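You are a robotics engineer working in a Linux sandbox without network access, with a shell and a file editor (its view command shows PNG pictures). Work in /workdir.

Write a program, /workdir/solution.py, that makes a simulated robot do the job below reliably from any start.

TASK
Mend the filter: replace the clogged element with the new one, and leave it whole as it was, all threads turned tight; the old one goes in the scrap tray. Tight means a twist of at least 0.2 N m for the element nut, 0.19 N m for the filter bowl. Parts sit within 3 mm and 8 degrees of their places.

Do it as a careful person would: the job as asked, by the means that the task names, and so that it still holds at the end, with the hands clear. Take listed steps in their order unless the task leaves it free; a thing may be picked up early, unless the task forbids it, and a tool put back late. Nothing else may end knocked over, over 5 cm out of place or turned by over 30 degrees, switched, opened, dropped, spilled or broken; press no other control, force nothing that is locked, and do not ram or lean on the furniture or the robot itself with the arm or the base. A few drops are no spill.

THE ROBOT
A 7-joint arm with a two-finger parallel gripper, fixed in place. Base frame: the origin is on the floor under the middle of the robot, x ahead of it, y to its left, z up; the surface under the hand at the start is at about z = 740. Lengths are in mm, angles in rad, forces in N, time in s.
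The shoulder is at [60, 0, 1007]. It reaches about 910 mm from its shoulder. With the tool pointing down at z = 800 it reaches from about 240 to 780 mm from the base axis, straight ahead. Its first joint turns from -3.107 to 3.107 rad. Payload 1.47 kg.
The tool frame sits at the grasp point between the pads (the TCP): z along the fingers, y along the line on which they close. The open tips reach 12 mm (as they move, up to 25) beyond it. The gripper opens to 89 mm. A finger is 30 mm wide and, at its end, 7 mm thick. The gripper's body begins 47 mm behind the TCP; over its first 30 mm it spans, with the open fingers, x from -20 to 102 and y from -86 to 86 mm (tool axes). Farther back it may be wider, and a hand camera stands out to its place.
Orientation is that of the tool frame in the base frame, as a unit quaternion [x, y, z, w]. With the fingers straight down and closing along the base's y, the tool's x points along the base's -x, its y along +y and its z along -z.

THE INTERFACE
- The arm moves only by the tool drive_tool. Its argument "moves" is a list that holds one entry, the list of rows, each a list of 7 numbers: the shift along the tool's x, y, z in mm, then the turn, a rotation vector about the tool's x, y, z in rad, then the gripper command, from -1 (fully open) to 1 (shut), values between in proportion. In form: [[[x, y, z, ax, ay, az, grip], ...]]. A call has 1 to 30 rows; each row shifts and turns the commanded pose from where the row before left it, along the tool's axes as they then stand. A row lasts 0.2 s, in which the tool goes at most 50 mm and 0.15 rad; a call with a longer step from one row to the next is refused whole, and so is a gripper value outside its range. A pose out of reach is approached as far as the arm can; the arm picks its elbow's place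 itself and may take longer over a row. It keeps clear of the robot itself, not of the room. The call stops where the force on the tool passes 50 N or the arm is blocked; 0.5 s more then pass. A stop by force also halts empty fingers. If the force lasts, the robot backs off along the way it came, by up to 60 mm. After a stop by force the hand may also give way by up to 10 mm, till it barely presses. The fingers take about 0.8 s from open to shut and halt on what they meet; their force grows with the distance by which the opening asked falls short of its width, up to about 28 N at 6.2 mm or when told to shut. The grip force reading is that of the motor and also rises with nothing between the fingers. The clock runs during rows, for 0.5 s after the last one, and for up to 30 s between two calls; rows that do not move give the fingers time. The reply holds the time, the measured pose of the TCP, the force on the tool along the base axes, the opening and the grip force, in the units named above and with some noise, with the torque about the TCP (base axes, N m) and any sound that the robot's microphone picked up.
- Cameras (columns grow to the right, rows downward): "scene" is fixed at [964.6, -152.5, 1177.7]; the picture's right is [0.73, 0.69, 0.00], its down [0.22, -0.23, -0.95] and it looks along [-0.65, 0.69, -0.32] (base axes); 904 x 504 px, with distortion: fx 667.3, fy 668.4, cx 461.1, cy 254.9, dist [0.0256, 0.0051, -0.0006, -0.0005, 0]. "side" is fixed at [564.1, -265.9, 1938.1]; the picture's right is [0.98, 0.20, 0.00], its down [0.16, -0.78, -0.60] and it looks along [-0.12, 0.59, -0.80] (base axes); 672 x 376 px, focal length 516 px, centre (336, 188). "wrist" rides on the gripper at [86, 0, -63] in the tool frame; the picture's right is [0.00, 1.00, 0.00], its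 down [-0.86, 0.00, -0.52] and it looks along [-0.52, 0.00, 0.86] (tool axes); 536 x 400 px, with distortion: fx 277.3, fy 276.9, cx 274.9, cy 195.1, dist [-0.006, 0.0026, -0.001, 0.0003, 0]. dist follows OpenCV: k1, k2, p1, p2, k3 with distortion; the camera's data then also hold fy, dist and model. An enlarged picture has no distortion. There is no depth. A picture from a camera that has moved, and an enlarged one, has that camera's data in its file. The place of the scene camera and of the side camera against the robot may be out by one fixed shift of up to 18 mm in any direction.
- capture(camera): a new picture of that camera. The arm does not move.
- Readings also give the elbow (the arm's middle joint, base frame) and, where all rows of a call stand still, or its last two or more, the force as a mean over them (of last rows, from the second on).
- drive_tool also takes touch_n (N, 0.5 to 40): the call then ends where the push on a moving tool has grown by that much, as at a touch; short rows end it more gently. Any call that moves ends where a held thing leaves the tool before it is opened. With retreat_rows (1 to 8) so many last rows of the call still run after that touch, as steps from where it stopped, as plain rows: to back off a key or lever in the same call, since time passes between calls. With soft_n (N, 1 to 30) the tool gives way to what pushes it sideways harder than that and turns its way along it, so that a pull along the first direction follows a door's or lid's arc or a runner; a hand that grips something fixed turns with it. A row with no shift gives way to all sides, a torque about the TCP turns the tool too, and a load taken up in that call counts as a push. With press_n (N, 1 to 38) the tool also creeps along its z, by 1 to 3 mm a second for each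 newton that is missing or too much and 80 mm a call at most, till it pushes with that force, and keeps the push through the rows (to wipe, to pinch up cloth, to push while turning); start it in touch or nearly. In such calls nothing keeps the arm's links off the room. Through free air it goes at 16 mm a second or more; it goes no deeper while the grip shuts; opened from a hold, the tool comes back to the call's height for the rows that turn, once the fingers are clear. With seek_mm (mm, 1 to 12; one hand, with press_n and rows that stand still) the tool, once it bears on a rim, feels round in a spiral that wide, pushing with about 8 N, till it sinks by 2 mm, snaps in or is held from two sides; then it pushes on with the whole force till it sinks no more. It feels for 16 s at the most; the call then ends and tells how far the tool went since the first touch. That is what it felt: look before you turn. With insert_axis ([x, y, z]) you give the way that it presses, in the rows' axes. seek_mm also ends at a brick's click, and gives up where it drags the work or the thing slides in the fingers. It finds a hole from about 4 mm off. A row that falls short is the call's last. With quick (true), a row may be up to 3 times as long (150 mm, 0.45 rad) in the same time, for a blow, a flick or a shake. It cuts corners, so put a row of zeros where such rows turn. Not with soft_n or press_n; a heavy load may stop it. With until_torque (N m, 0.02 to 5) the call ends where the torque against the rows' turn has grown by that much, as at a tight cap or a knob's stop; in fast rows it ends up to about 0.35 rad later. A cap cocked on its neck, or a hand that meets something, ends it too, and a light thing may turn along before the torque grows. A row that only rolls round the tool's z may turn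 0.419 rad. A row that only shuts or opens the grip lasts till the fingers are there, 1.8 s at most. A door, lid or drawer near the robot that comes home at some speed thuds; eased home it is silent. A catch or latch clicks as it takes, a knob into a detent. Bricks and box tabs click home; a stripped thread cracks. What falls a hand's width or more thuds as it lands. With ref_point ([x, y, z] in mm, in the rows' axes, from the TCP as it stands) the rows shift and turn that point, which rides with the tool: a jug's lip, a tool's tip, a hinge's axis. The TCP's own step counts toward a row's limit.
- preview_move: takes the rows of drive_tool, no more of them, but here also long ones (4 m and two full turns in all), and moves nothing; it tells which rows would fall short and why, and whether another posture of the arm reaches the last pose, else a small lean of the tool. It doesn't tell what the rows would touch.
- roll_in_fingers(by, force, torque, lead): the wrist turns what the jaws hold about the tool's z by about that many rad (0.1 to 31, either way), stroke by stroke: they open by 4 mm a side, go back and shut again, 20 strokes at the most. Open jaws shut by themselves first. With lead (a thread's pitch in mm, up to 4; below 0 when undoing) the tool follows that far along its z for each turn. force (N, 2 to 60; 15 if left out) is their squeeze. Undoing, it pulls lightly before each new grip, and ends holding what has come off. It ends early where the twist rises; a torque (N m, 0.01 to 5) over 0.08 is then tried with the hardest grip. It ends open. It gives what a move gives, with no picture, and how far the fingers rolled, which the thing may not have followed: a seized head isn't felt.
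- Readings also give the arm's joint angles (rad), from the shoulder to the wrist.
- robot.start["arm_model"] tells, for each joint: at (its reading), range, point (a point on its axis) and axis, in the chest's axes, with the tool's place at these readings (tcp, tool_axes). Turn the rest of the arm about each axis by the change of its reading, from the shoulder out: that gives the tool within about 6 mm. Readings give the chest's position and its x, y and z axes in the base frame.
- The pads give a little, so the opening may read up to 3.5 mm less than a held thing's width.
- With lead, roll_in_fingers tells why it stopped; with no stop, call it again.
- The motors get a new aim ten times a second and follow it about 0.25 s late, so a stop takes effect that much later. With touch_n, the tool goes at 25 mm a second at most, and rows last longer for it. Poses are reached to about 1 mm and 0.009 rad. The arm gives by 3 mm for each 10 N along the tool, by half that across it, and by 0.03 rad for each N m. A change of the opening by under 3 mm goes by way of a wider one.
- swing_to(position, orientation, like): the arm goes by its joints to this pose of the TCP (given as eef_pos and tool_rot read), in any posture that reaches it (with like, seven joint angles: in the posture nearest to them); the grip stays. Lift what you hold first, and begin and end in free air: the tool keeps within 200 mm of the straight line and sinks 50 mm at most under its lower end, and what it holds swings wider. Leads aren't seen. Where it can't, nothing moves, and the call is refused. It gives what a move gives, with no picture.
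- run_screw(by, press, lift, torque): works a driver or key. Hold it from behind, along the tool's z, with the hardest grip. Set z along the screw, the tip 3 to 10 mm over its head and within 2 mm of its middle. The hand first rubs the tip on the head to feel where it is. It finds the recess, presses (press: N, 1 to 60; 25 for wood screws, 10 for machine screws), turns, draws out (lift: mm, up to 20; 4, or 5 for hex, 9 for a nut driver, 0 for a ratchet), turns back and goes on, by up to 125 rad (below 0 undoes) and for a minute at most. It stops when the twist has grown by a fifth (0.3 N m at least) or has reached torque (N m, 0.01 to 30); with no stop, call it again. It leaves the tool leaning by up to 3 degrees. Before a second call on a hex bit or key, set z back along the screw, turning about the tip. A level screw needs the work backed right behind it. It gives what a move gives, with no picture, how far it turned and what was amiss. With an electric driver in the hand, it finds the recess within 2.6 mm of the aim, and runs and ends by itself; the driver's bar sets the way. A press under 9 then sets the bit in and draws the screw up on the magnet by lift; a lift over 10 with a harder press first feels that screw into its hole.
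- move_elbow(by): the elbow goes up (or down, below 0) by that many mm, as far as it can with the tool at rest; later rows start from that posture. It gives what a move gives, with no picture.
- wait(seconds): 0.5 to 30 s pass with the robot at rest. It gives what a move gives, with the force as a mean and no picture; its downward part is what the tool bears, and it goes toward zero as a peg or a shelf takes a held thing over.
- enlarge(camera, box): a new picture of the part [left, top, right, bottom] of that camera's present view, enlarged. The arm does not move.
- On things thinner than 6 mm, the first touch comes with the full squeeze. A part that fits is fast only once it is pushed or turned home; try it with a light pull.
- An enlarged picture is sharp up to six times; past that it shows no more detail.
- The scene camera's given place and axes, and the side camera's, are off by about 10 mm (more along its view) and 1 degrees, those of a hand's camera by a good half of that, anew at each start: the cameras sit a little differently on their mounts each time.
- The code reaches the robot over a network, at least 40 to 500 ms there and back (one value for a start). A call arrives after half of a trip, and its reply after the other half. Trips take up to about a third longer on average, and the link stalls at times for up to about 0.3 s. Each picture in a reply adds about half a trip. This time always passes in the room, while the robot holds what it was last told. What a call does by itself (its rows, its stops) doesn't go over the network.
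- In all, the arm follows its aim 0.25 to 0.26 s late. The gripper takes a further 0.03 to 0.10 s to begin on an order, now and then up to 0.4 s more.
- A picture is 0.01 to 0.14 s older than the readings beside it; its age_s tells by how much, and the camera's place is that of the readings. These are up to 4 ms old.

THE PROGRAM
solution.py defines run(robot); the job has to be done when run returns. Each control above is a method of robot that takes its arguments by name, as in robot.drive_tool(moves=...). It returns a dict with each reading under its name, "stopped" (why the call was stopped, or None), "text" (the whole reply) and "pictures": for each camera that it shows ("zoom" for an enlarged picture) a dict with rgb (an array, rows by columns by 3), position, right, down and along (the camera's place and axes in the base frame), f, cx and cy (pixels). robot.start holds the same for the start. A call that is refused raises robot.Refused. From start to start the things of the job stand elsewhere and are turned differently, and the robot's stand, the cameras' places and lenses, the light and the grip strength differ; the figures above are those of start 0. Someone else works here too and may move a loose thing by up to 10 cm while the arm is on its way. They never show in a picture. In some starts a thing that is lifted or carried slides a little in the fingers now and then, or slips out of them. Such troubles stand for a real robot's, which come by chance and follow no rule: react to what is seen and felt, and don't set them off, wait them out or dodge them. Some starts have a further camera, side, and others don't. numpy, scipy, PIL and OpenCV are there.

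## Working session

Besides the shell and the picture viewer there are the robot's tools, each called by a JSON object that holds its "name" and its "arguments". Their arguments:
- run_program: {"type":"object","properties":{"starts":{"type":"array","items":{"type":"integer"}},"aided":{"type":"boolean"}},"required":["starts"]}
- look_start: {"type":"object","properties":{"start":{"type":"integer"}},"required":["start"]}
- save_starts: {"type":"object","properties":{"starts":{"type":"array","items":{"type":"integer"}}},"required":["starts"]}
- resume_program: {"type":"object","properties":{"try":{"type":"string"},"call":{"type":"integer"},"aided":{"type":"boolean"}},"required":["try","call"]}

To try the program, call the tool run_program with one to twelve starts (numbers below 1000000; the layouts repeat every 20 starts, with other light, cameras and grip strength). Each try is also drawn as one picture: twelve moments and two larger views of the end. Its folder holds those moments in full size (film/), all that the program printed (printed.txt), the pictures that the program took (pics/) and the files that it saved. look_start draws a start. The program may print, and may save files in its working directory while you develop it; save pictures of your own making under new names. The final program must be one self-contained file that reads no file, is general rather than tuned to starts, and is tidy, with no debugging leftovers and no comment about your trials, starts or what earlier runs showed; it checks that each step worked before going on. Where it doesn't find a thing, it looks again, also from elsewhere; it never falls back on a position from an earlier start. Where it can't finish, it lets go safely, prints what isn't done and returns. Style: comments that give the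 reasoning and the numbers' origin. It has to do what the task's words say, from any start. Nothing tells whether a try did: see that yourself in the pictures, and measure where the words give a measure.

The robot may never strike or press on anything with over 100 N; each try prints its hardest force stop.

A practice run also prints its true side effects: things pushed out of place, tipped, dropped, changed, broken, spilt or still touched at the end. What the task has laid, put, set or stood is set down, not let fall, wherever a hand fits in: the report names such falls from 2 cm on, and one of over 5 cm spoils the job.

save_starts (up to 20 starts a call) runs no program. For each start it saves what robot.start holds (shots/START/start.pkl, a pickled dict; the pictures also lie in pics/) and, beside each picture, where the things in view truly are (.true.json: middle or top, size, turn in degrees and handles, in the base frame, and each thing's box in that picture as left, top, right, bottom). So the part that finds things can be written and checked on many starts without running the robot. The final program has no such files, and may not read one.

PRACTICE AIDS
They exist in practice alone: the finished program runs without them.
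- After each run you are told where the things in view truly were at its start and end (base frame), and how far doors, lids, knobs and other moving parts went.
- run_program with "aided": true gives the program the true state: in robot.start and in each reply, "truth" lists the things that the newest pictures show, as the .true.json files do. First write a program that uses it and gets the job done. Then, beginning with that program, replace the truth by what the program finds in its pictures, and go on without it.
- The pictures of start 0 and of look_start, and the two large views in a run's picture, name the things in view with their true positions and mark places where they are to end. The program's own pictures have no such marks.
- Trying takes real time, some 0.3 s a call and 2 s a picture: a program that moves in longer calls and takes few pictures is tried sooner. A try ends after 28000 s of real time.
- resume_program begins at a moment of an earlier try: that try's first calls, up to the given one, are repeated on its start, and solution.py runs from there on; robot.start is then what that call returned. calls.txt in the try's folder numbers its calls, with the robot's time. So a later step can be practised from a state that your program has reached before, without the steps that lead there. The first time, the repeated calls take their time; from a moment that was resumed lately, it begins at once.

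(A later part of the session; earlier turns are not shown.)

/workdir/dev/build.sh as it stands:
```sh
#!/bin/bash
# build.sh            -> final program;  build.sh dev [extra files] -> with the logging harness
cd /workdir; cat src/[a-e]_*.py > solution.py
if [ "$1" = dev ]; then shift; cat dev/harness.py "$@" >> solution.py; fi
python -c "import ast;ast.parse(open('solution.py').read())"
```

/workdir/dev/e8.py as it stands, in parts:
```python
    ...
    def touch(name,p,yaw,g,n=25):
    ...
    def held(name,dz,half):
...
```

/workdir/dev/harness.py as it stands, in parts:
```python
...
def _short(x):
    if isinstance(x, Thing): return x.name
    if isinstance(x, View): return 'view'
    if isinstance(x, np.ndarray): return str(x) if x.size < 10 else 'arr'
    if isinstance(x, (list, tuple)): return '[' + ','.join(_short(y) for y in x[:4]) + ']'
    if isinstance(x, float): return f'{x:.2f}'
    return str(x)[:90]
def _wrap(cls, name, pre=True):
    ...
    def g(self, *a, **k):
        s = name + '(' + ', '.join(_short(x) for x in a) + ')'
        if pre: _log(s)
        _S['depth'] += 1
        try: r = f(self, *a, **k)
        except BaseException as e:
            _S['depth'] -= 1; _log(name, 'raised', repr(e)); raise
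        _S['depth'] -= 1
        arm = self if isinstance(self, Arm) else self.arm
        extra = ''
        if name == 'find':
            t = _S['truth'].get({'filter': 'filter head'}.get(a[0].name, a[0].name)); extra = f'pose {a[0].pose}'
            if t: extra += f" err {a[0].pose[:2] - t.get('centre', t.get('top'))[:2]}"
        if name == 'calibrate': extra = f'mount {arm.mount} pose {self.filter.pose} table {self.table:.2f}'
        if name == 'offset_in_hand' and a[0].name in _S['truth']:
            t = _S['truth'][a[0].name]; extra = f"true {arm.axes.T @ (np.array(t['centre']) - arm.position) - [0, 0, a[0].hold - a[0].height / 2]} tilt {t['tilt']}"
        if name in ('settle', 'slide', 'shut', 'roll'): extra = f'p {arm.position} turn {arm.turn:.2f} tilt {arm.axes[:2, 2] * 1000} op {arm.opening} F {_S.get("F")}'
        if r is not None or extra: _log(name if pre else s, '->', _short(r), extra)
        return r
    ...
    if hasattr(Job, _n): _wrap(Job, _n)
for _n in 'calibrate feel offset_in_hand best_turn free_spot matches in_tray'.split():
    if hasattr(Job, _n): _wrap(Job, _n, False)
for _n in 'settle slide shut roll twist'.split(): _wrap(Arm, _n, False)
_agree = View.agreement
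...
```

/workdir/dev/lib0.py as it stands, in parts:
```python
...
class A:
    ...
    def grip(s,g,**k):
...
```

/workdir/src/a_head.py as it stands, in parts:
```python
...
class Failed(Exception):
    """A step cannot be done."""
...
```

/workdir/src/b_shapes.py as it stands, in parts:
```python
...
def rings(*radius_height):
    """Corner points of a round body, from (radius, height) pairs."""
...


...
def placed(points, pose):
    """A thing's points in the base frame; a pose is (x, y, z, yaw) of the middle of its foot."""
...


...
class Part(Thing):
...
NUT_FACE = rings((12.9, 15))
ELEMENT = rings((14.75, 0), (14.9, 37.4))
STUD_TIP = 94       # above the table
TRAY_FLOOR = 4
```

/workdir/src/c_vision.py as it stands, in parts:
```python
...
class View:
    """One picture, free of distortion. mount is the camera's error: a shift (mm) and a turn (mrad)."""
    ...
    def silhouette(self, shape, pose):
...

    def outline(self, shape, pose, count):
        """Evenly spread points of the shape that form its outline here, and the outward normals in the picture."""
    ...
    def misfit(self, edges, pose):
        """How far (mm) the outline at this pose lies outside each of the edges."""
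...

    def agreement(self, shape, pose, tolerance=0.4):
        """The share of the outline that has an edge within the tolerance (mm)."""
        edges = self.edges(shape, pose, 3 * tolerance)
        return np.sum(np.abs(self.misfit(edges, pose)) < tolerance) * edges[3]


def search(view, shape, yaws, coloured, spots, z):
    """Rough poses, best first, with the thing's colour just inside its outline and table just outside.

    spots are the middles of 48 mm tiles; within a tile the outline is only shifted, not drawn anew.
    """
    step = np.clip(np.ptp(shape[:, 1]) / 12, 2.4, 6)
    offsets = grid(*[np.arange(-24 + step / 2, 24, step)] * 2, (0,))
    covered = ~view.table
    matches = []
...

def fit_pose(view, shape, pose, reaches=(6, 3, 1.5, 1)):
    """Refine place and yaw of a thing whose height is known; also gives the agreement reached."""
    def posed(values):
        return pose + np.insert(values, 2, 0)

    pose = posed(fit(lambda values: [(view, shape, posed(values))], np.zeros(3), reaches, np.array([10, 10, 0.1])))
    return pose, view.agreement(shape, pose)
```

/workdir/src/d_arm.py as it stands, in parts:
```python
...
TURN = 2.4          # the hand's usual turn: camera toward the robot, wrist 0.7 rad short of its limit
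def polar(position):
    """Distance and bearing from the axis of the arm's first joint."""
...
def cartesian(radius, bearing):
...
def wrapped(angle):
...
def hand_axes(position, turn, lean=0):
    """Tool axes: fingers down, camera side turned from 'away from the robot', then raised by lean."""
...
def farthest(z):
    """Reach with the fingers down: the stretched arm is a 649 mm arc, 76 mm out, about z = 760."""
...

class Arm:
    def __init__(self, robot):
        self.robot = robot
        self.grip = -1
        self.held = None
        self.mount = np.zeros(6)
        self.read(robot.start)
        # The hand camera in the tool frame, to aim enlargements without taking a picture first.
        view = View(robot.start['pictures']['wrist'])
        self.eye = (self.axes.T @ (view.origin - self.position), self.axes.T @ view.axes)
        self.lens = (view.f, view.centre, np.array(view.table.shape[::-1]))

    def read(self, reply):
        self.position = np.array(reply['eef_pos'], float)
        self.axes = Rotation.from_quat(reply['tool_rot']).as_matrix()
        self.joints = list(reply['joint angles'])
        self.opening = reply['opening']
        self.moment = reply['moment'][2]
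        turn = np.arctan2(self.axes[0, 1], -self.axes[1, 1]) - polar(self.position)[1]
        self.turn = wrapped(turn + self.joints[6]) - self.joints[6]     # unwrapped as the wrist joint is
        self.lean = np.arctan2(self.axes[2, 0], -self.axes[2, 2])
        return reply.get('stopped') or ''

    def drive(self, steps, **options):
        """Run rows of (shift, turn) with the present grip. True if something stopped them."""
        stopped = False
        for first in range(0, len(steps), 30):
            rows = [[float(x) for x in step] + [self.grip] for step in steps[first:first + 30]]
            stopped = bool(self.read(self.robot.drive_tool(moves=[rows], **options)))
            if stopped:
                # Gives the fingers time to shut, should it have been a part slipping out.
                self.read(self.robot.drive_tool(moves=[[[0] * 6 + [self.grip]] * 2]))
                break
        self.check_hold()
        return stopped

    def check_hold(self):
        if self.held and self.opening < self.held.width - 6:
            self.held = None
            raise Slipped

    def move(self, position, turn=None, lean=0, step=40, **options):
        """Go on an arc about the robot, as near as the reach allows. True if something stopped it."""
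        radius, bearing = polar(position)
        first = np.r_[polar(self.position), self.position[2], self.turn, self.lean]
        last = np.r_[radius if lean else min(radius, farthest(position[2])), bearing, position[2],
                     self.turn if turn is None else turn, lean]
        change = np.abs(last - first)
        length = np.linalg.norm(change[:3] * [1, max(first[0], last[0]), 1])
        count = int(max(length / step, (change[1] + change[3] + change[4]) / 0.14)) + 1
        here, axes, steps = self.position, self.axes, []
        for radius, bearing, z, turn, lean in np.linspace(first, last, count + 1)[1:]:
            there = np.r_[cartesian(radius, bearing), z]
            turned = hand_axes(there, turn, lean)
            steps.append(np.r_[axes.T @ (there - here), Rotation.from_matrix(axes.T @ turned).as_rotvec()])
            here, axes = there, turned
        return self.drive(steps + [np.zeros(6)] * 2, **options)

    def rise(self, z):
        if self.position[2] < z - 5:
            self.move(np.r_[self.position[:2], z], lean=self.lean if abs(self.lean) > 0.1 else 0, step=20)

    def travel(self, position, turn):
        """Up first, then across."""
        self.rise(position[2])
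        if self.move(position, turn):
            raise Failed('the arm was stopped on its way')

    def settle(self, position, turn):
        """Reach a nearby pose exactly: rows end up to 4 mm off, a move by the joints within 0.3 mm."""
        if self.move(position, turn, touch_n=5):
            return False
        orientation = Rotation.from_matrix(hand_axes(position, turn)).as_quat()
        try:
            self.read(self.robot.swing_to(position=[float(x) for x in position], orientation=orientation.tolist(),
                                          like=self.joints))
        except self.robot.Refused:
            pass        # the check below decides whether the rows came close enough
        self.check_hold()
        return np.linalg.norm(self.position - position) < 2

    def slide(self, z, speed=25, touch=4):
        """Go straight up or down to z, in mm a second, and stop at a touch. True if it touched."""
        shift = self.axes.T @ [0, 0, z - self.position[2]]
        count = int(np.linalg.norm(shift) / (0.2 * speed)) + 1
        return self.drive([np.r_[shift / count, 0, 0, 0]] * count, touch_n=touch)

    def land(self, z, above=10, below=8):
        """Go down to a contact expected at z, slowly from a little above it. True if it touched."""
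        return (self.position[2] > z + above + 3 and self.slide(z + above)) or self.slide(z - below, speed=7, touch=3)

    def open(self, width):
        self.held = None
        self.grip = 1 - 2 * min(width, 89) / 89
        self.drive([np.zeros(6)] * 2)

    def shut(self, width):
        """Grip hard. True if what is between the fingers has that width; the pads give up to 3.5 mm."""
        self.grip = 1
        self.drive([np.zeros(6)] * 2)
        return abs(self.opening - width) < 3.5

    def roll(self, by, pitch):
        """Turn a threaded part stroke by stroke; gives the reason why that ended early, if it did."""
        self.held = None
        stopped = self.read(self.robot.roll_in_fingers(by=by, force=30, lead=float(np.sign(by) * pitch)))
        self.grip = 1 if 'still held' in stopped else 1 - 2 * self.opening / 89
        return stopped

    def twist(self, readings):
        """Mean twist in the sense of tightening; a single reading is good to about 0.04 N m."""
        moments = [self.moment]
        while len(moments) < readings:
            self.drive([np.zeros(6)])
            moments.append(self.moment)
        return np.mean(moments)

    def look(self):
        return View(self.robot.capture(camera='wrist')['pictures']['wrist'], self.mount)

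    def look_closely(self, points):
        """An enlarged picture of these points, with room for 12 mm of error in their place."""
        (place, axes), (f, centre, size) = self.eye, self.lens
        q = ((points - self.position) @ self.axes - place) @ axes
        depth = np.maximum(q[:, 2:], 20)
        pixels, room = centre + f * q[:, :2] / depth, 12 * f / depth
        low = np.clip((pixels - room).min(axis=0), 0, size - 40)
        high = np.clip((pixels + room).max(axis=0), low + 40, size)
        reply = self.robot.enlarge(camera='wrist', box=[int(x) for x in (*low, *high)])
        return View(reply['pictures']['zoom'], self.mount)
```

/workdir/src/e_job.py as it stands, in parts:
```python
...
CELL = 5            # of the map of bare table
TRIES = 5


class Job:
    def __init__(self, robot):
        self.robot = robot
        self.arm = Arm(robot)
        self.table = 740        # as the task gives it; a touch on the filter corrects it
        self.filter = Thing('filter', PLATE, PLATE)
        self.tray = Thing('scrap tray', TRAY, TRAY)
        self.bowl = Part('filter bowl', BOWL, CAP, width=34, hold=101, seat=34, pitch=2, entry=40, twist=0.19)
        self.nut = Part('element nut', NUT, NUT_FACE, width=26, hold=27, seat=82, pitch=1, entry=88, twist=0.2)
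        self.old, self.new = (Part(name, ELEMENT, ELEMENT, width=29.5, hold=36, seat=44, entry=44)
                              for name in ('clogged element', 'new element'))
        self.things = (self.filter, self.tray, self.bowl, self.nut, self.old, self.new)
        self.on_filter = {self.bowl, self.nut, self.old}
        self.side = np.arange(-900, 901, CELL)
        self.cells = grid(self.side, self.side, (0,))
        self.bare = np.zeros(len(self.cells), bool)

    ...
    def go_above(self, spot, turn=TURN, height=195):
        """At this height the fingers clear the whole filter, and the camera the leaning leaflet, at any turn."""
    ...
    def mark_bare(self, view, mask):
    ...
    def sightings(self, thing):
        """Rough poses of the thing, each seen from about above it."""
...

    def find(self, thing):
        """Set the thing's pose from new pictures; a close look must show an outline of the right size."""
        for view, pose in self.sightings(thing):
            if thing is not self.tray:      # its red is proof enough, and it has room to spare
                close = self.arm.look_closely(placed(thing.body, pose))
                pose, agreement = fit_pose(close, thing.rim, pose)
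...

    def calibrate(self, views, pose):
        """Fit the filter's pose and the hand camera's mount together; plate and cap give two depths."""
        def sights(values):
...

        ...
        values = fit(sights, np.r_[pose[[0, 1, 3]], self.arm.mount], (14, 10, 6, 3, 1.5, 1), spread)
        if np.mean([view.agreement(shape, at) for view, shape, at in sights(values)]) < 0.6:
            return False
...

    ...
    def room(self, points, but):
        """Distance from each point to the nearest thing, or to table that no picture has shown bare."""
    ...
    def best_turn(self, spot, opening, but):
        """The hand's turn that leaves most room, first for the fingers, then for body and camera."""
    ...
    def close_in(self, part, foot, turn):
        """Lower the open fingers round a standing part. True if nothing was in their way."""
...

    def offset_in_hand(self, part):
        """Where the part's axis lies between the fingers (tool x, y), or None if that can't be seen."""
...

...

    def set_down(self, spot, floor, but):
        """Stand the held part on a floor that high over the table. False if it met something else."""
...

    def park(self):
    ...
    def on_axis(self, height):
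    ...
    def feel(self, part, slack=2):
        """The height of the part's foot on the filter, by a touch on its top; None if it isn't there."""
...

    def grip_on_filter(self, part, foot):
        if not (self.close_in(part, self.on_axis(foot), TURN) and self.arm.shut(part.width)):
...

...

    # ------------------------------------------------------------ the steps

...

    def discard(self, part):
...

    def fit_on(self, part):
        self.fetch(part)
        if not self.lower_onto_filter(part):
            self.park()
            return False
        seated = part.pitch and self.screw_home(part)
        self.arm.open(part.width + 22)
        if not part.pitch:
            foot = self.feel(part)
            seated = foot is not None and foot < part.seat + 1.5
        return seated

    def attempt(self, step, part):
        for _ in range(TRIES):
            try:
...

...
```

```bash
cd /workdir; python - <<'E'
import re
s=open('src/d_arm.py').read()
a=s.index("class Arm:"); b=s.index("    def look(self):")
s=s[:a]+'''class Arm:
    """Moves the hand in the coordinates (radius, bearing, z, turn, lean).

    Rows are steps from the commanded pose, which lies off the measured one whenever the arm flexes,
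    so the commanded pose is kept here as the aim.
    """

    def __init__(self, robot):
        self.robot = robot
        self.grip = -1
        self.held = None
        self.mount = np.zeros(6)
        self.read(robot.start)
        self.aim = self.measured()
        # The hand camera in the tool frame, to aim enlargements without taking a picture first.
        view = View(robot.start['pictures']['wrist'])
        self.eye = (self.axes.T @ (view.origin - self.position), self.axes.T @ view.axes)
        self.lens = (view.f, view.centre, np.array(view.table.shape[::-1]))

    def read(self, reply):
        self.position = np.array(reply['eef_pos'], float)
        self.axes = Rotation.from_quat(reply['tool_rot']).as_matrix()
        self.joints = list(reply['joint angles'])
        self.opening = reply['opening']
        self.moment = reply['moment'][2]
        return bool(reply.get('stopped'))

    def measured(self):
        radius, bearing = polar(self.position)
        turn = np.arctan2(self.axes[0, 1], -self.axes[1, 1]) - bearing
        turn = wrapped(turn + self.joints[6]) - self.joints[6]      # unwrapped as the wrist joint is
        return np.array([radius, bearing, self.position[2], turn, np.arctan2(self.axes[2, 0], -self.axes[2, 2])])

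    def drive(self, steps, **options):
        """Run rows of shift and turn with the present grip. True if something stopped them."""
        rows = [np.round(step, 7).tolist() + [float(self.grip)] for step in steps]
        return any(self.read(self.robot.drive_tool(moves=[rows[k:k + 30]], **options)) for k in range(0, len(rows), 30))

    def rest(self):
        self.drive([np.zeros(6)] * 2)

    def check_hold(self):
        if self.held and self.opening < self.held.width - 6:
            self.held = None
            raise Slipped

    def go(self, goal, speed=200, **options):
        """Move the aim evenly to the goal, at most at that many mm a second. True if something stopped it."""
        change = np.abs(goal - self.aim)
        length = np.linalg.norm(change[:3] * [1, max(goal[0], self.aim[0]), 1])
        angle = change[1] + change[3] + change[4]
        count = int(max(length / (0.2 * speed), angle / (0.14 if length or change[4] else 0.4))) + 1
        frames = []
        for radius, bearing, z, turn, lean in np.linspace(self.aim, goal, count + 1):
            position = np.r_[cartesian(radius, bearing), z]
            frames.append((position, hand_axes(position, turn, lean)))
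        steps = [np.r_[axes.T @ (there - here), Rotation.from_matrix(axes.T @ turned).as_rotvec()]
                 for (here, axes), (there, turned) in zip(frames, frames[1:])]
        stopped = self.drive(steps + [np.zeros(6)], **options)
        self.aim = goal
        if stopped:
            self.rest()     # gives the fingers time to shut, should it have been a part slipping out
            self.aim = np.where(change > 1e-6, self.measured(), goal)
        self.check_hold()
        return stopped

    def move(self, position, turn, lean=0, **options):
        """Go on an arc about the robot, as near to the position as the reach allows."""
        radius, bearing = polar(position)
        return self.go(np.array([min(radius, farthest(position[2])), bearing, position[2], turn, lean]), **options)

    def slide(self, z, speed=25, touch=4):
        """Go straight up or down to z and stop at a touch. True if it touched."""
        return self.go(np.r_[self.aim[:2], z, self.aim[3:]], speed, touch_n=touch)

    def roll(self, angle, sink=0, **options):
        """Turn about the upright, in the sense that tightens, and go down by sink meanwhile."""
        return self.go(self.aim - [0, 0, sink, angle, 0], **options)

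    def rise(self, z):
        if self.aim[2] < z:
            self.go(np.r_[min(self.aim[0], farthest(z)), self.aim[1], z, self.aim[3:]], speed=100)

    def travel(self, position, turn):
        """Up first, then across."""
        self.rise(position[2])
        if self.move(position, turn):
            raise Failed('the arm was stopped on its way')

    def settle(self, position, turn):
        """Reach a nearby pose exactly: rows end some mm off, a move by the joints within 0.5 mm."""
        if self.move(position, turn, touch_n=5):
            return False
        orientation = Rotation.from_matrix(hand_axes(position, turn)).as_quat()
        try:
            self.read(self.robot.swing_to(position=[float(x) for x in position], orientation=orientation.tolist(),
                                          like=self.joints))
            self.aim = np.r_[polar(position), position[2], turn, 0]
        except self.robot.Refused:
            pass        # the check below decides whether the rows came close enough
        self.check_hold()
        return np.linalg.norm(self.position - position) < 2.5

    def land(self, z):
        """Go down to a contact expected at z, the last 10 mm slowly. True if it touched."""
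        return (self.aim[2] > z + 13 and self.slide(z + 10)) or self.slide(z - 8, speed=7, touch=3)

    def open(self, width):
        self.held = None
        self.grip = 1 - 2 * min(width, 89) / 89
        self.rest()

    def shut(self, width):
        """Grip hard. True if what is between the fingers has that width; the pads give up to 3.5 mm."""
        self.grip = 1
        self.rest()
        return abs(self.opening - width) < 3.5

    def twist(self, readings):
        """Mean twist in the sense of tightening; a single reading is good to about 0.04 N m."""
        moments = [self.moment]
        while len(moments) < readings:
            self.drive([np.zeros(6)])
            moments.append(self.moment)
        return np.mean(moments)

'''+s[b:]
open('src/d_arm.py','w').write(s)

s=open('src/b_shapes.py').read()
s=s.replace("ELEMENT = rings((14.75, 0), (14.9, 37.4))\n","ELEMENT = rings((15, 0), (15, 38))\nELEMENT_RIM = rings((14.75, 0), (14.9, 37.4))\n")
open('src/b_shapes.py','w').write(s)

s=open('src/c_vision.py').read()
a=s.index("    def agreement("); b=s.index("def search(")
s=s[:a]+'''    def agreement(self, shape, pose, tolerance=0.4):
        """How well edges within the tolerance (mm) pin the outline in its least held direction; a full circle gives 1."""
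        edges = _, _, normals, share = self.edges(shape, pose, 3 * tolerance)
        normals = normals[np.abs(self.misfit(edges, pose)) < tolerance]
        return 2 * share * np.linalg.eigvalsh(normals.T @ normals)[0]


'''+s[b:]
s=s.replace("reaches=(6, 3, 1.5, 1)","reaches=(8, 4, 2, 1)")
open('src/c_vision.py','w').write(s)

s=open('src/e_job.py').read()
s=s.replace("Part(name, ELEMENT, ELEMENT,","Part(name, ELEMENT, ELEMENT_RIM,")
a=s.index("    def find(self, thing):"); b=s.index("    def calibrate(")
s=s[:a]+'''    def confirm(self, thing, pose):
        """Take the thing's exact pose from a close look, if that shows an outline of the right size there."""
        view = self.arm.look_closely(placed(thing.body, pose))
        pose, agreement = fit_pose(view, thing.rim, pose)
        brown = np.mean(view.hue[view.silhouette(thing.body, pose)] < -0.3) > 0.05
        if agreement < 0.25 or (thing in (self.old, self.new) and brown != (thing is self.old)):
            return False
        thing.pose = pose
        return True

    def find(self, thing):
        """Set the thing's pose from new pictures, and end about above it."""
        if thing.pose is not None and thing is not self.tray:
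            self.go_above(thing.pose)
            if self.confirm(thing, thing.pose):
                return
        for view, pose in self.sightings(thing):
            if thing is self.tray:      # its red is proof enough, and it has room to spare
                thing.pose = pose
            elif not self.confirm(thing, pose):
                continue
            # What it hides counts as bare; room() adds its footprint again.
            self.mark_bare(view, cv2.dilate(view.silhouette(thing.body, pose).astype(np.uint8), np.ones((15, 15))) > 0)
            return

'''+s[b:]
s=s.replace("for view, shape, at in sights(values)]) < 0.6","for view, shape, at in sights(values)]) < 0.45")
a=s.index("    def offset_in_hand("); b=s.index("    def set_down(")
s=s[:a]+'''    def offset_in_hand(self, part, z):
        """Where the part's axis lies between the fingers (tool x, y) if its foot is at z; None if unseen."""
        pose = np.r_[self.arm.position + (self.arm.position[2] - z) * self.arm.axes[:, 2], 0]
        fitted, agreement = fit_pose(self.arm.look_closely(placed(part.rim, pose)), part.rim, pose, (4, 2, 1))
        # The fingers hide most of the outline.
        return (self.arm.axes.T @ (fitted - pose)[:3])[:2] if agreement > 0.04 else None

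    def seen_in_hand(self):
        """A measure that changes by at least the distance that the held part slides along the tool's x or z."""
        offset = self.offset_in_hand(self.arm.held, self.arm.position[2] - self.arm.held.hold)
        return np.nan if offset is None else offset[0]

    def pick_up(self, part):
        for _ in range(TRIES):
            self.find(part)
            turn = self.best_turn(part.pose, part.width + 22, part)
            self.go_above(part.pose, turn)
            if self.close_in(part, part.pose, turn):
                # Someone may have moved it meanwhile. Along y the fingers centre it, along x they don't.
                offset = self.offset_in_hand(part, part.pose[2])
                if offset is not None and (np.abs(offset) < [2, 4]).all() and self.arm.shut(part.width):
                    self.arm.held, self.offset = part, offset[0]
                    self.as_gripped = self.seen_in_hand()
                    return
                self.arm.open(part.width + 22)
        raise Failed(f'the {part.name} could not be picked up')

'''+s[b:]
a=s.index("    def grip_on_filter("); b=s.index("    # ------------------------------------------------------------ the steps")
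s=s[:a]+'''    def regrip(self, part, turn):
        """Let go, turn the hand and grip again."""
        self.arm.open(part.width + 18)
        self.arm.roll(self.arm.aim[3] - turn)
        if not self.arm.shut(part.width):
            raise Failed(f'the {part.name} is no longer between the fingers')

    def stroke(self, part, angle, limit, press=0):
        """Turn the part from a new grip, following its thread. True if the twist rose to the limit."""
        self.regrip(part, np.sign(angle) * TURN)
        if press:
            self.arm.roll(0, sink=press)
        stopped = self.arm.roll(angle, sink=angle / (2 * np.pi) * part.pitch, until_torque=limit)
        if press:
            self.arm.roll(0, sink=-press)
        return stopped

    def foot_in_hand(self, part):
        return self.arm.aim[2] - part.hold - self.table

    def comes_away(self):
        """Try a slow pull, far below the filter's weight. True if the gripped part followed."""
        aim, z = self.arm.aim[2], self.arm.position[2]
        self.arm.slide(z + 4.5, speed=4, touch=4)
        if self.arm.position[2] > z + 2.5:
            return True
        self.arm.roll(0, sink=self.arm.aim[2] - aim)
        return False

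    def unscrew(self, part):
        """With the open fingers round the part: True once it is gripped and off its thread."""
        if self.foot_in_hand(part) > part.entry - 1:
            self.regrip(part, TURN)
            if not part.pitch or self.comes_away():
                return True
            # Caught by the thread's very start it jams; from further in, one sweep passes that point.
            self.stroke(part, TURN, SLACK_TWIST, press=0.7)
        while self.foot_in_hand(part) < part.entry + part.pitch:
            tight = self.foot_in_hand(part) < part.seat + 0.7
            stopped = self.stroke(part, -2 * TURN, 1 if tight else SLACK_TWIST)
            # Pull before letting go, since a part left on the thread's start may catch again.
            if self.foot_in_hand(part) > part.entry - 1.5 and self.comes_away():
                return True
            if stopped:
                break
        return False

    def take_off(self, part):
        """Undo the part if it is threaded, and lift it clear. False if it isn't on the filter."""
        for _ in range(TRIES):
            self.find(self.filter)
            foot = self.feel(part)
            if foot is None:
                return False
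            if self.close_in(part, self.on_axis(foot), TURN) and self.unscrew(part):
                self.arm.held, self.as_gripped = part, np.nan
                if not self.arm.slide(self.table + STUD_TIP + 10 + part.hold, touch=5):
                    return True
            self.arm.open(part.width + 22)
        raise Failed(f'the {part.name} does not come off')

    def fetch(self, part):
        """Get the part into the hand, from wherever it is."""
        if self.arm.held is not part and not (part in self.on_filter and self.take_off(part)):
            self.pick_up(part)
        self.on_filter.discard(part)
        part.pose = None

    def lower_onto_filter(self, part):
        """Leave the held part on its seat or the start of its thread. False if it is still held."""
        self.find(self.filter)
        if not abs(self.seen_in_hand() - self.as_gripped) < 2:
            return False
        start = self.on_axis(STUD_TIP + 8 + part.hold)
        if not self.arm.settle(start - self.offset * hand_axes(start, TURN)[:, 0], TURN):
            return False
        z = self.table + part.entry + part.hold
        if self.arm.slide(z - 5, speed=8, touch=3) and self.arm.position[2] < z + 3:
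            self.on_filter.add(part)
            self.arm.open(part.width + 22)
            return True
        self.arm.slide(start[2])
        return False

    def screw_home(self, part):
        """Run the part from the start of its thread down to its seat. False if it doesn't get there."""
        foot = self.feel(part)
        if foot is None or not self.close_in(part, self.on_axis(foot), TURN):
            return False
        stopped = self.stroke(part, 2 * TURN, SLACK_TWIST, press=1)
        if self.comes_away():
            self.arm.land(self.table + foot + part.hold)
            return False
        while not stopped and self.foot_in_hand(part) > part.seat - 1:
            stopped = self.stroke(part, 2 * TURN, SLACK_TWIST)
        return True

    def tighten(self, part):
        """Turn on in small steps, reading the twist at rest, until it is well over what is asked."""
        if not self.close_in(part, self.on_axis(part.seat), TURN):
            return False
        zero = self.arm.twist(8)
        if not self.arm.shut(part.width):
            return False
        best, best_step = 0, 0
        for step in range(80):      # the 4.8 rad of one stroke
            self.arm.roll(0.06)
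            if self.arm.twist(1) - zero > max(best - 0.03, 0.8 * part.twist):
                best, best_step = max((best, best_step), (self.arm.twist(6) - zero, step))
            # Weak fingers slip over the knurl short of the aim; after two more of its flats they'll do no better.
            if best > 1.7 * part.twist or (best > 1.2 * part.twist and step > best_step + 21):
                print(f'{part.name}: tight at {best:.2f} N m')
                return True
        return False

'''+s[b:]
a=s.index("    def fit_on("); b=s.index("    def attempt(")
s=s[:a]+'''    def fit_on(self, part):
        self.fetch(part)
        if not self.lower_onto_filter(part):
            self.park()
            return False
        done = not part.pitch or self.screw_home(part)
        self.arm.open(part.width + 22)
        foot = self.feel(part)
        # Only a part that is down on its seat is tightened, never one that binds on a crossed thread.
        done = done and foot is not None and foot < part.seat + 1.2 and (not part.pitch or self.tighten(part))
        self.arm.open(part.width + 22)
        return done

'''+s[b:]
s=s.replace("TRIES = 5\n","TRIES = 5\nSLACK_TWIST = 0.15  # a running thread takes under 0.05 N m\n")
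s=s.replace("        self.on_filter = {self.bowl, self.nut, self.old}\n","        self.on_filter = {self.bowl, self.nut, self.old}\n        self.offset = self.as_gripped = np.nan      # of the held part, see pick_up\n")
s=s.replace("seat=82, pitch=1, entry=88,","seat=82.2, pitch=1, entry=88.2,").replace("seat=44, entry=44","seat=44.2, entry=44.2")
open('src/e_job.py','w').write(s)

s=open('dev/harness.py').read()
s=s.replace("'calibrate feel offset_in_hand best_turn free_spot matches in_tray'","'calibrate feel offset_in_hand best_turn free_spot matches in_tray stroke comes_away'")
s=s.replace("'settle slide shut roll twist'","'settle slide shut twist'")
s=s.replace("('settle', 'slide', 'shut', 'roll'): extra = f'p {arm.position} turn {arm.turn:.2f}","('settle', 'slide', 'shut', 'stroke', 'comes_away'): extra = f'p {arm.position} aimz {arm.aim[2]:.1f} M {arm.moment} turn {arm.aim[3]:.2f}")
s=s.replace("if name == 'offset_in_hand' and","if name == 'offset_in_hand' and r is None: extra = 'UNSEEN'\n        if name == 'offset_in_hand' and")
s=s.replace("""    return str(x)[:90]""","""    if callable(x): return x.__name__
    return str(x)[:90]""")
s=s.replace("if r is not None or extra:","if (r is not None or extra) and not (name == 'twist' and a[0] == 1):")
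open('dev/harness.py','w').write(s)
E
dev/build.sh dev
```

```text
(no output)
```

{"name": "run_program", "arguments": {"starts": [0,3,6,14,17,18], "aided": true}}

```text
start 0: the program ran to its end; ended at 1632 s after 786 calls; force stops 0; side effects: none; picture: runs/015_start0/film.png
truly, at the start (base frame, mm): filter head middle [307.0, 389.0, 787.0], turned -11.0 degrees; new element middle [578.0, 382.0, 759.0], turned 43.0 degrees; element nut middle [307.0, 389.0, 829.0], turned -11.0 degrees; filter bowl middle [307.0, 389.0, 819.0], turned -11.0 degrees; clogged element middle [307.0, 389.0, 803.0], turned -11.0 degrees; scrap tray top [240.0, 648.0, 744.0], turned -45.0 degrees; scrap tray middle [240.0, 648.0, 755.0], turned -45.0 degrees
truly, at the end (base frame, mm): filter head middle [308.0, 390.0, 787.0], turned -12.0 degrees; new element middle [308.0, 390.0, 803.0], turned 74.0 degrees; element nut middle [308.0, 390.0, 829.0], turned -107.0 degrees; filter bowl middle [308.0, 390.0, 819.0], turned -176.0 degrees; clogged element middle [236.0, 650.0, 763.0], turned -142.0 degrees; scrap tray top [240.0, 648.0, 744.0], turned -45.0 degrees; scrap tray middle [240.0, 648.0, 755.0], turned -45.0 degrees
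element nut: tight at 0.24 N m
filter bowl: tight at 0.48 N m
the filter is mended

start 3: the program ran to its end; ended at 643 s after 336 calls; force stops 0; side effects: none; picture: runs/015_start3/film.png
truly, at the start (base frame, mm): filter head middle [466.0, 45.0, 787.0], turned -71.0 degrees; new element middle [519.0, -120.0, 759.0], turned -152.0 degrees; element nut middle [466.0, 45.0, 829.0], turned -71.0 degrees; filter bowl middle [466.0, 45.0, 819.0], turned -71.0 degrees; clogged element middle [466.0, 45.0, 803.0], turned -71.0 degrees; scrap tray top [578.0, 239.0, 744.0], turned -90.0 degrees
truly, at the end (base frame, mm): filter head middle [466.0, 44.0, 787.0], turned -71.0 degrees; new element middle [550.0, -51.0, 755.0], turned 44.0 degrees; element nut middle [370.0, -121.0, 747.0], turned -17.0 degrees; filter bowl middle [404.0, 221.0, 785.0], turned 136.0 degrees; clogged element middle [578.0, 233.0, 763.0], turned 89.0 degrees; scrap tray top [578.0, 239.0, 744.0], turned -90.0 degrees; filter leaflet middle [732.0, -181.0, 873.0], turned -82.0 degrees
the new element slipped out of the fingers
stopped: the new element was not found. Not done: fit the new element; tighten the element nut; tighten the filter bowl

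start 6: the program ran to its end; ended at 1183 s after 646 calls; force stops 0; side effects: none; picture: runs/015_start6/film.png
truly, at the start (base frame, mm): filter head middle [567.0, -2.0, 787.0], turned -90.0 degrees; new element middle [375.0, 191.0, 759.0], turned 46.0 degrees; element nut middle [567.0, -2.0, 829.0], turned -90.0 degrees; filter bowl middle [567.0, -2.0, 819.0], turned -90.0 degrees; clogged element middle [567.0, -2.0, 803.0], turned -90.0 degrees; scrap tray top [528.0, 339.0, 744.0], turned -90.0 degrees
truly, at the end (base frame, mm): filter head middle [567.0, -2.0, 787.0], turned -90.0 degrees; new element middle [567.0, -2.0, 803.0], turned -174.0 degrees; element nut middle [567.0, -2.0, 829.0], turned 174.0 degrees; filter bowl middle [567.0, -2.0, 819.0], turned 111.0 degrees; clogged element middle [523.0, 337.0, 763.0], turned -45.0 degrees; scrap tray top [528.0, 339.0, 744.0], turned -90.0 degrees; filter leaflet middle [769.0, -17.0, 873.0], turned -96.0 degrees; scrap tray middle [528.0, 339.0, 755.0], turned -90.0 degrees
element nut: tight at 0.29 N m
filter bowl: tight at 0.38 N m
the filter is mended

start 14: the program ran to its end; ended at 1031 s after 646 calls; force stops 0; side effects: none; picture: runs/015_start14/film.png
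truly, at the start (base frame, mm): filter head middle [414.0, 400.0, 787.0], turned -126.0 degrees; new element middle [564.0, 332.0, 759.0], turned 11.0 degrees; element nut middle [414.0, 400.0, 829.0], turned -126.0 degrees; filter bowl middle [414.0, 400.0, 819.0], turned -126.0 degrees; clogged element middle [414.0, 400.0, 803.0], turned -126.0 degrees; scrap tray top [275.0, 684.0, 744.0], turned -45.0 degrees; filter leaflet middle [665.0, 523.0, 873.0], turned -44.0 degrees
truly, at the end (base frame, mm): filter head middle [415.0, 400.0, 787.0], turned -126.0 degrees; new element middle [415.0, 399.0, 803.0], turned -82.0 degrees; element nut middle [415.0, 400.0, 829.0], turned 147.0 degrees; filter bowl middle [415.0, 400.0, 819.0], turned -72.0 degrees; clogged element middle [272.0, 670.0, 763.0], turned -103.0 degrees; scrap tray top [275.0, 684.0, 744.0], turned -45.0 degrees; filter leaflet middle [665.0, 523.0, 873.0], turned -44.0 degrees; scrap tray middle [275.0, 684.0, 755.0], turned -45.0 degrees
element nut: tight at 0.27 N m
filter bowl: tight at 0.52 N m
the filter is mended

start 17: the program ran to its end; ended at 827 s after 371 calls; force stops 0; side effects: none; picture: runs/015_start17/film.png
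truly, at the start (base frame, mm): filter head middle [581.0, 37.0, 787.0], turned -80.0 degrees; new element middle [561.0, -143.0, 759.0], turned 105.0 degrees; element nut middle [581.0, 37.0, 829.0], turned -80.0 degrees; filter bowl middle [581.0, 37.0, 819.0], turned -80.0 degrees; clogged element middle [581.0, 37.0, 803.0], turned -80.0 degrees; scrap tray top [578.0, 289.0, 744.0], turned -90.0 degrees; scrap tray middle [578.0, 289.0, 755.0], turned -90.0 degrees
truly, at the end (base frame, mm): filter head middle [581.0, 36.0, 787.0], turned -80.0 degrees; new element middle [595.0, -149.0, 759.0], turned 115.0 degrees; element nut middle [451.0, -101.0, 747.0], turned -115.0 degrees; filter bowl middle [430.0, 27.0, 785.0], turned 119.0 degrees; clogged element middle [576.0, 289.0, 763.0], turned 177.0 degrees; scrap tray top [578.0, 289.0, 744.0], turned -90.0 degrees; filter leaflet middle [819.0, 93.0, 873.0], turned -75.0 degrees
stopped: too many tries. Not done: fit the new element; tighten the element nut; tighten the filter bowl

start 18: the program ran to its end; ended at 340 s after 175 calls; force stops 0; side effects: none; picture: runs/015_start18/film.png
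truly, at the start (base frame, mm): filter head middle [587.0, 137.0, 787.0], turned -18.0 degrees; new element middle [500.0, -86.0, 759.0], turned 119.0 degrees; element nut middle [587.0, 137.0, 829.0], turned -18.0 degrees; filter bowl middle [587.0, 137.0, 819.0], turned -18.0 degrees; clogged element middle [587.0, 137.0, 803.0], turned -18.0 degrees; scrap tray top [578.0, 339.0, 744.0], turned -90.0 degrees; scrap tray middle [578.0, 339.0, 755.0], turned -90.0 degrees
truly, at the end (base frame, mm): filter head middle [587.0, 137.0, 787.0], turned -18.0 degrees; new element middle [500.0, -86.0, 759.0], turned 119.0 degrees; element nut middle [587.0, 137.0, 829.0], turned -18.0 degrees; filter bowl middle [627.0, -15.0, 768.0], turned -177.0 degrees; clogged element middle [587.0, 137.0, 803.0], turned -18.0 degrees; scrap tray top [578.0, 339.0, 744.0], turned -90.0 degrees
the filter bowl slipped out of the fingers
stopped: the filter bowl was not found. Not done: take off the filter bowl; take off the element nut; put the clogged element in the scrap tray; fit the new element; tighten the element nut; tighten the filter bowl
```

```bash
cd /workdir; ls; ls runs | tail -20; wc -l src/*.py dev/*.py; cat dev/build.sh
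```

```text
dev
pics
runs
shots
solution.py
src
start0
011_start17
011_start18
011_start6
012_start17
012_start18
012_start6
013_start0
013_start14
013_start3
013_start6
014_start0
014_start17
014_start3
014_start6
015_start0
015_start14
015_start17
015_start18
015_start3
015_start6
   22 src/a_head.py
   59 src/b_shapes.py
  150 src/c_vision.py
  172 src/d_arm.py
  434 src/e_job.py
   16 dev/chroma.py
   26 dev/e1.py
   36 dev/e2.py
   67 dev/e3.py
   25 dev/e4.py
   32 dev/e5.py
   27 dev/e6.py
   17 dev/e7.py
   46 dev/e8.py
   43 dev/geo1.py
   45 dev/geo2.py
   40 dev/geo3.py
   77 dev/harness.py
   70 dev/lib0.py
   11 dev/mont.py
    4 dev/ov.py
    7 dev/showdata.py
   16 dev/t1.py
   13 dev/t2.py
   11 dev/tab.py
   60 dev/v0.py
   30 dev/x1.py
 1556 total
#!/bin/bash
# build.sh            -> final program;  build.sh dev [extra files] -> with the logging harness
cd /workdir; cat src/[a-e]_*.py > solution.py
if [ "$1" = dev ]; then shift; cat dev/harness.py "$@" >> solution.py; fi
python -c "import ast;ast.parse(open('solution.py').read())"
```

```bash
cd /workdir; cat src/a_head.py src/b_shapes.py src/c_vision.py
```

```text
"""Mend the filter: bowl off, nut off, old element to the scrap tray, new element on, nut and bowl tight.

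Things are found by their outlines against the teal table. The filter itself serves to calibrate the
hand camera, every approach is guarded by touch, and every step is checked by the finger opening, the
height of contact or the twist at the wrist. Units are mm, rad, N and N m.
"""
from dataclasses import dataclass

import cv2
import numpy as np
from scipy.ndimage import distance_transform_edt, map_coordinates
from scipy.optimize import least_squares
from scipy.spatial.transform import Rotation


class Failed(Exception):
    """A step cannot be done."""


class Slipped(Exception):
    """The held part has left the fingers."""


# ---------------------------------------------------------------- the things of the job

def rings(*radius_height):
    """Corner points of a round body, from (radius, height) pairs."""
    angle = np.linspace(0, 2 * np.pi, 48, endpoint=False)
    return np.vstack([np.c_[r * np.cos(angle), r * np.sin(angle), np.full(48, z)] for r, z in radius_height])


def grid(*axes):
    """All combinations of the given coordinates, one to a row."""
    return np.stack(np.meshgrid(*axes, indexing='ij'), axis=-1).reshape(-1, len(axes)).astype(float)


def placed(points, pose):
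    """A thing's points in the base frame; a pose is (x, y, z, yaw) of the middle of its foot."""
    c, s = np.cos(pose[3]), np.sin(pose[3])
    return points @ np.array([[c, s, 0], [-s, c, 0], [0, 0, 1]]) + pose[:3]


@dataclass(eq=False)
class Thing:
    name: str
    body: np.ndarray            # corners of its convex shape
    rim: np.ndarray             # corners of the piece that shows crisp edges; glossy flanks mirror the table
    pose: np.ndarray = None     # where it was last seen on the table, None while it is elsewhere

    @property
    def height(self):
        return self.body[:, 2].max()

    @property
    def radius(self):
        return np.hypot(*self.body[:, :2].T).max()


@dataclass(eq=False)
class Part(Thing):
    width: float = 0            # where the fingers hold it
    hold: float = 0             # TCP above its foot when held; the shut tips reach 25 mm past the TCP
    seat: float = 0             # its foot above the table when it is home on the filter
    pitch: float = 0            # of its thread, if it has one
    entry: float = 0            # its foot above the table where that thread begins
    twist: float = 0            # what the task calls tight
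    lying: bool = False


# Sizes were measured on the parts, by touch and from the hand camera's pictures.
PLATE = grid((-84.8, 84.8), (-51.85, 51.85), (0, 13.2))
TRAY = grid((-75, 75), (-55, 55), (0, 30))
BOWL = rings((28.5, 0), (27.3, 71), (17.5, 90))
CAP = rings((27.3, 68.5), (27.3, 71))
NUT = rings((13.3, 0), (13.3, 15))
NUT_FACE = rings((12.9, 15))
ELEMENT = rings((15, 0), (15, 38))
ELEMENT_RIM = rings((14.75, 0), (14.9, 37.4))
STUD_TIP = 94       # above the table
TRAY_FLOOR = 4


# ---------------------------------------------------------------- pictures

class View:
    """One picture, free of distortion. mount is the camera's error: a shift (mm) and a turn (mrad)."""

    def __init__(self, picture, mount=(0,) * 6):
        self.f = picture['f']
        self.centre = np.array([picture['cx'], picture['cy']]) - 0.5    # pixel i spans i to i + 1
        self.origin = np.array(picture['position'], float)
        self.axes = np.column_stack([picture['right'], picture['down'], picture['along']])
        self.mount = np.array(mount, float)
        rgb = picture['rgb']
        if 'dist' in picture:
            lens, ideal = (np.array([[self.f, 0, self.centre[0]], [0, fy, self.centre[1]], [0, 0, 1]])
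                           for fy in (picture.get('fy', self.f), self.f))
            rgb = cv2.undistort(rgb, lens, np.array(picture['dist'], float), None, ideal)
        red, green, _ = cv2.split(cv2.GaussianBlur(rgb.astype(np.float32), (0, 0), 0.8))
        # The table is greener and brighter than any part, so this always rises outward across an outline.
        self.contrast = 2.5 * green - 1.5 * red
        # Green over red ignores shade: about 0.3 on the table, 0 on grey, -0.4 on brown, -1 on the tray.
        self.hue = np.log((green + 6) / (red + 6))
        teal = self.hue >= min(0.18, np.percentile(self.hue, 90))
        self.table = (self.hue > np.median(self.hue[teal]) - 0.13) & (green > 0.4 * np.median(green[teal]))
        self.red = cv2.blur((self.hue < -0.6).astype(np.float32), (9, 9)) > 0.15    # grown to its blurred rim

    def local(self, points):
        turn = cv2.Rodrigues(self.mount[3:] / 1000)[0]
        return ((points - self.origin) @ self.axes - self.mount[:3]) @ turn

    def project(self, points):
        q = self.local(points)
        return self.centre + self.f * q[..., :2] / np.maximum(q[..., 2:], 1)

    def scale(self, point):
        """Pixels to a millimetre at that point."""
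        return self.f / max(self.local(point)[2], 1)

    def lookup(self, mask, pixels):
        """The mask's values at these pixels, False outside the picture."""
        u, v = np.moveaxis(np.rint(pixels).astype(int), -1, 0)
        rows, columns = mask.shape
        return mask[v.clip(0, rows - 1), u.clip(0, columns - 1)] & (u >= 0) & (u < columns) & (v >= 0) & (v < rows)

    def silhouette(self, shape, pose):
        mask = np.zeros(self.table.shape, np.uint8)
        return cv2.fillConvexPoly(mask, cv2.convexHull(self.project(placed(shape, pose)).astype(np.int32)), 1) > 0

    def outline(self, shape, pose, count):
        """Evenly spread points of the shape that form its outline here, and the outward normals in the picture."""
        pixels = self.project(placed(shape, pose))
        order = cv2.convexHull(pixels.astype(np.float32), returnPoints=False)[:, 0]
        order = np.append(order, order[0])
        sides = np.diff(pixels[order], axis=0)
        run = np.r_[0, np.cumsum(np.hypot(*sides.T))]
        at = (np.arange(count) + 0.5) / count * run[-1]
        points = np.column_stack([np.interp(at, run, shape[order, k]) for k in range(3)])
        sides = sides[np.searchsorted(run, at) - 1]
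        return points, sides[:, ::-1] * [1, -1] / np.hypot(*sides.T)[:, None]

    def edges(self, shape, pose, reach):
        """Outline points with the edge pixel found within reach (mm) of each, its normal, and their share of all."""
        points, normals = self.outline(shape, pose, 96)
        raised = points[:, 2] > 1       # the foot is blurred by its own shadow
        points, normals = points[raised], normals[raised]
        pixels = self.project(placed(points, pose))
        reach = np.ceil(reach * self.scale(placed(shape, pose).mean(axis=0))) + 1
        steps = np.arange(-reach, reach + 0.1, 0.5)
        lines = pixels[:, None] + steps[:, None] * normals[:, None]
        along = normals[:, None, ::-1] * [-1, 1]
        profile = np.mean([map_coordinates(self.contrast, (lines + k * along).T[::-1], order=1, cval=np.nan).T
                           for k in (-1.5, 0, 1.5)], axis=0)
        rise = np.nan_to_num(profile[:, 2:] - profile[:, :-2])
        peak = rise.argmax(axis=1).clip(1, rise.shape[1] - 2)
        a, b, c = (rise[np.arange(len(peak)), peak + k] for k in (-1, 0, 1))
        shift = steps[peak + 1] + 0.25 * np.clip((a - c) / np.minimum(a - 2 * b + c, -1e-6), -1, 1)
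        clear = b > 4                   # grey levels to a pixel; grain stays below that
        return points[clear], (pixels + shift[:, None] * normals)[clear], normals[clear], 1 / max(len(peak), 1)

    def misfit(self, edges, pose):
        """How far (mm) the outline at this pose lies outside each of the edges."""
        points, pixels, normals, _ = edges
        world = placed(points, pose)
        return np.sum((self.project(world) - pixels) * normals, axis=1) * self.local(world)[:, 2] / self.f

    def agreement(self, shape, pose, tolerance=0.4):
        """How well edges within the tolerance (mm) pin the outline in its least held direction; a full circle gives 1."""
        edges = _, _, normals, share = self.edges(shape, pose, 3 * tolerance)
        normals = normals[np.abs(self.misfit(edges, pose)) < tolerance]
        return 2 * share * np.linalg.eigvalsh(normals.T @ normals)[0]


def search(view, shape, yaws, coloured, spots, z):
    """Rough poses, best first, with the thing's colour just inside its outline and table just outside.

    spots are the middles of 48 mm tiles; within a tile the outline is only shifted, not drawn anew.
    """
    step = np.clip(np.ptp(shape[:, 1]) / 12, 2.4, 6)
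    offsets = grid(*[np.arange(-24 + step / 2, 24, step)] * 2, (0,))
    covered = ~view.table
    matches = []
    for spot in spots:
        middle = np.r_[spot, z + shape[:, 2].mean()]
        pixels = view.project(middle + offsets)
        if not view.lookup(covered, pixels).any():
            continue
        shifts = pixels - view.project(middle)
        margin = max(step * view.scale(middle), 2)
        best = (0, None)
        for yaw in yaws:
            pose = np.r_[spot, z, yaw]
            points, normals = view.outline(shape, pose, 40)
            pixels = view.project(placed(points, pose)) + shifts[:, None]
            # The narrow margin centres the match, the wide one forgives the grid's coarseness.
            score = np.mean([view.lookup(coloured, pixels - k * margin * normals)
                             & view.lookup(view.table, pixels + k * margin * normals) for k in (0.6, 1.6)], axis=(0, 2))
            if score.max() > best[0]:
                best = (score.max(), pose + np.r_[offsets[score.argmax()], 0])
        if best[0] > 0.4:       # things partly hidden by another still reach this
            matches.append(best)
    return sorted(matches, key=lambda match: -match[0])


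def fit(sights, values, reaches, prior):
    """Adjust values until outlines lie on the pictures' edges, looking less far (mm) in each round.

    sights(values) lists (view, shape, pose). prior is the spread expected of each value; it only
    matters for what the pictures leave open.
    """
    first = values = np.array(values, float)
    for reach in reaches:
        found = [view.edges(shape, pose, reach) for view, shape, pose in sights(values)]
        width = max(reach / 6, 0.12)    # edges further off than this count less and less

        def residuals(trial):
            misfits = [view.misfit(edges, pose) for (view, _, pose), edges in zip(sights(trial), found)]
            return np.concatenate(misfits + [0.1 * (trial - first) / prior])

        values = least_squares(residuals, values, loss='cauchy', f_scale=width, x_scale=prior).x
    return values


def fit_pose(view, shape, pose, reaches=(8, 4, 2, 1)):
    """Refine place and yaw of a thing whose height is known; also gives the agreement reached."""
    def posed(values):
        return pose + np.insert(values, 2, 0)

    pose = posed(fit(lambda values: [(view, shape, posed(values))], np.zeros(3), reaches, np.array([10, 10, 0.1])))
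    return pose, view.agreement(shape, pose)
```

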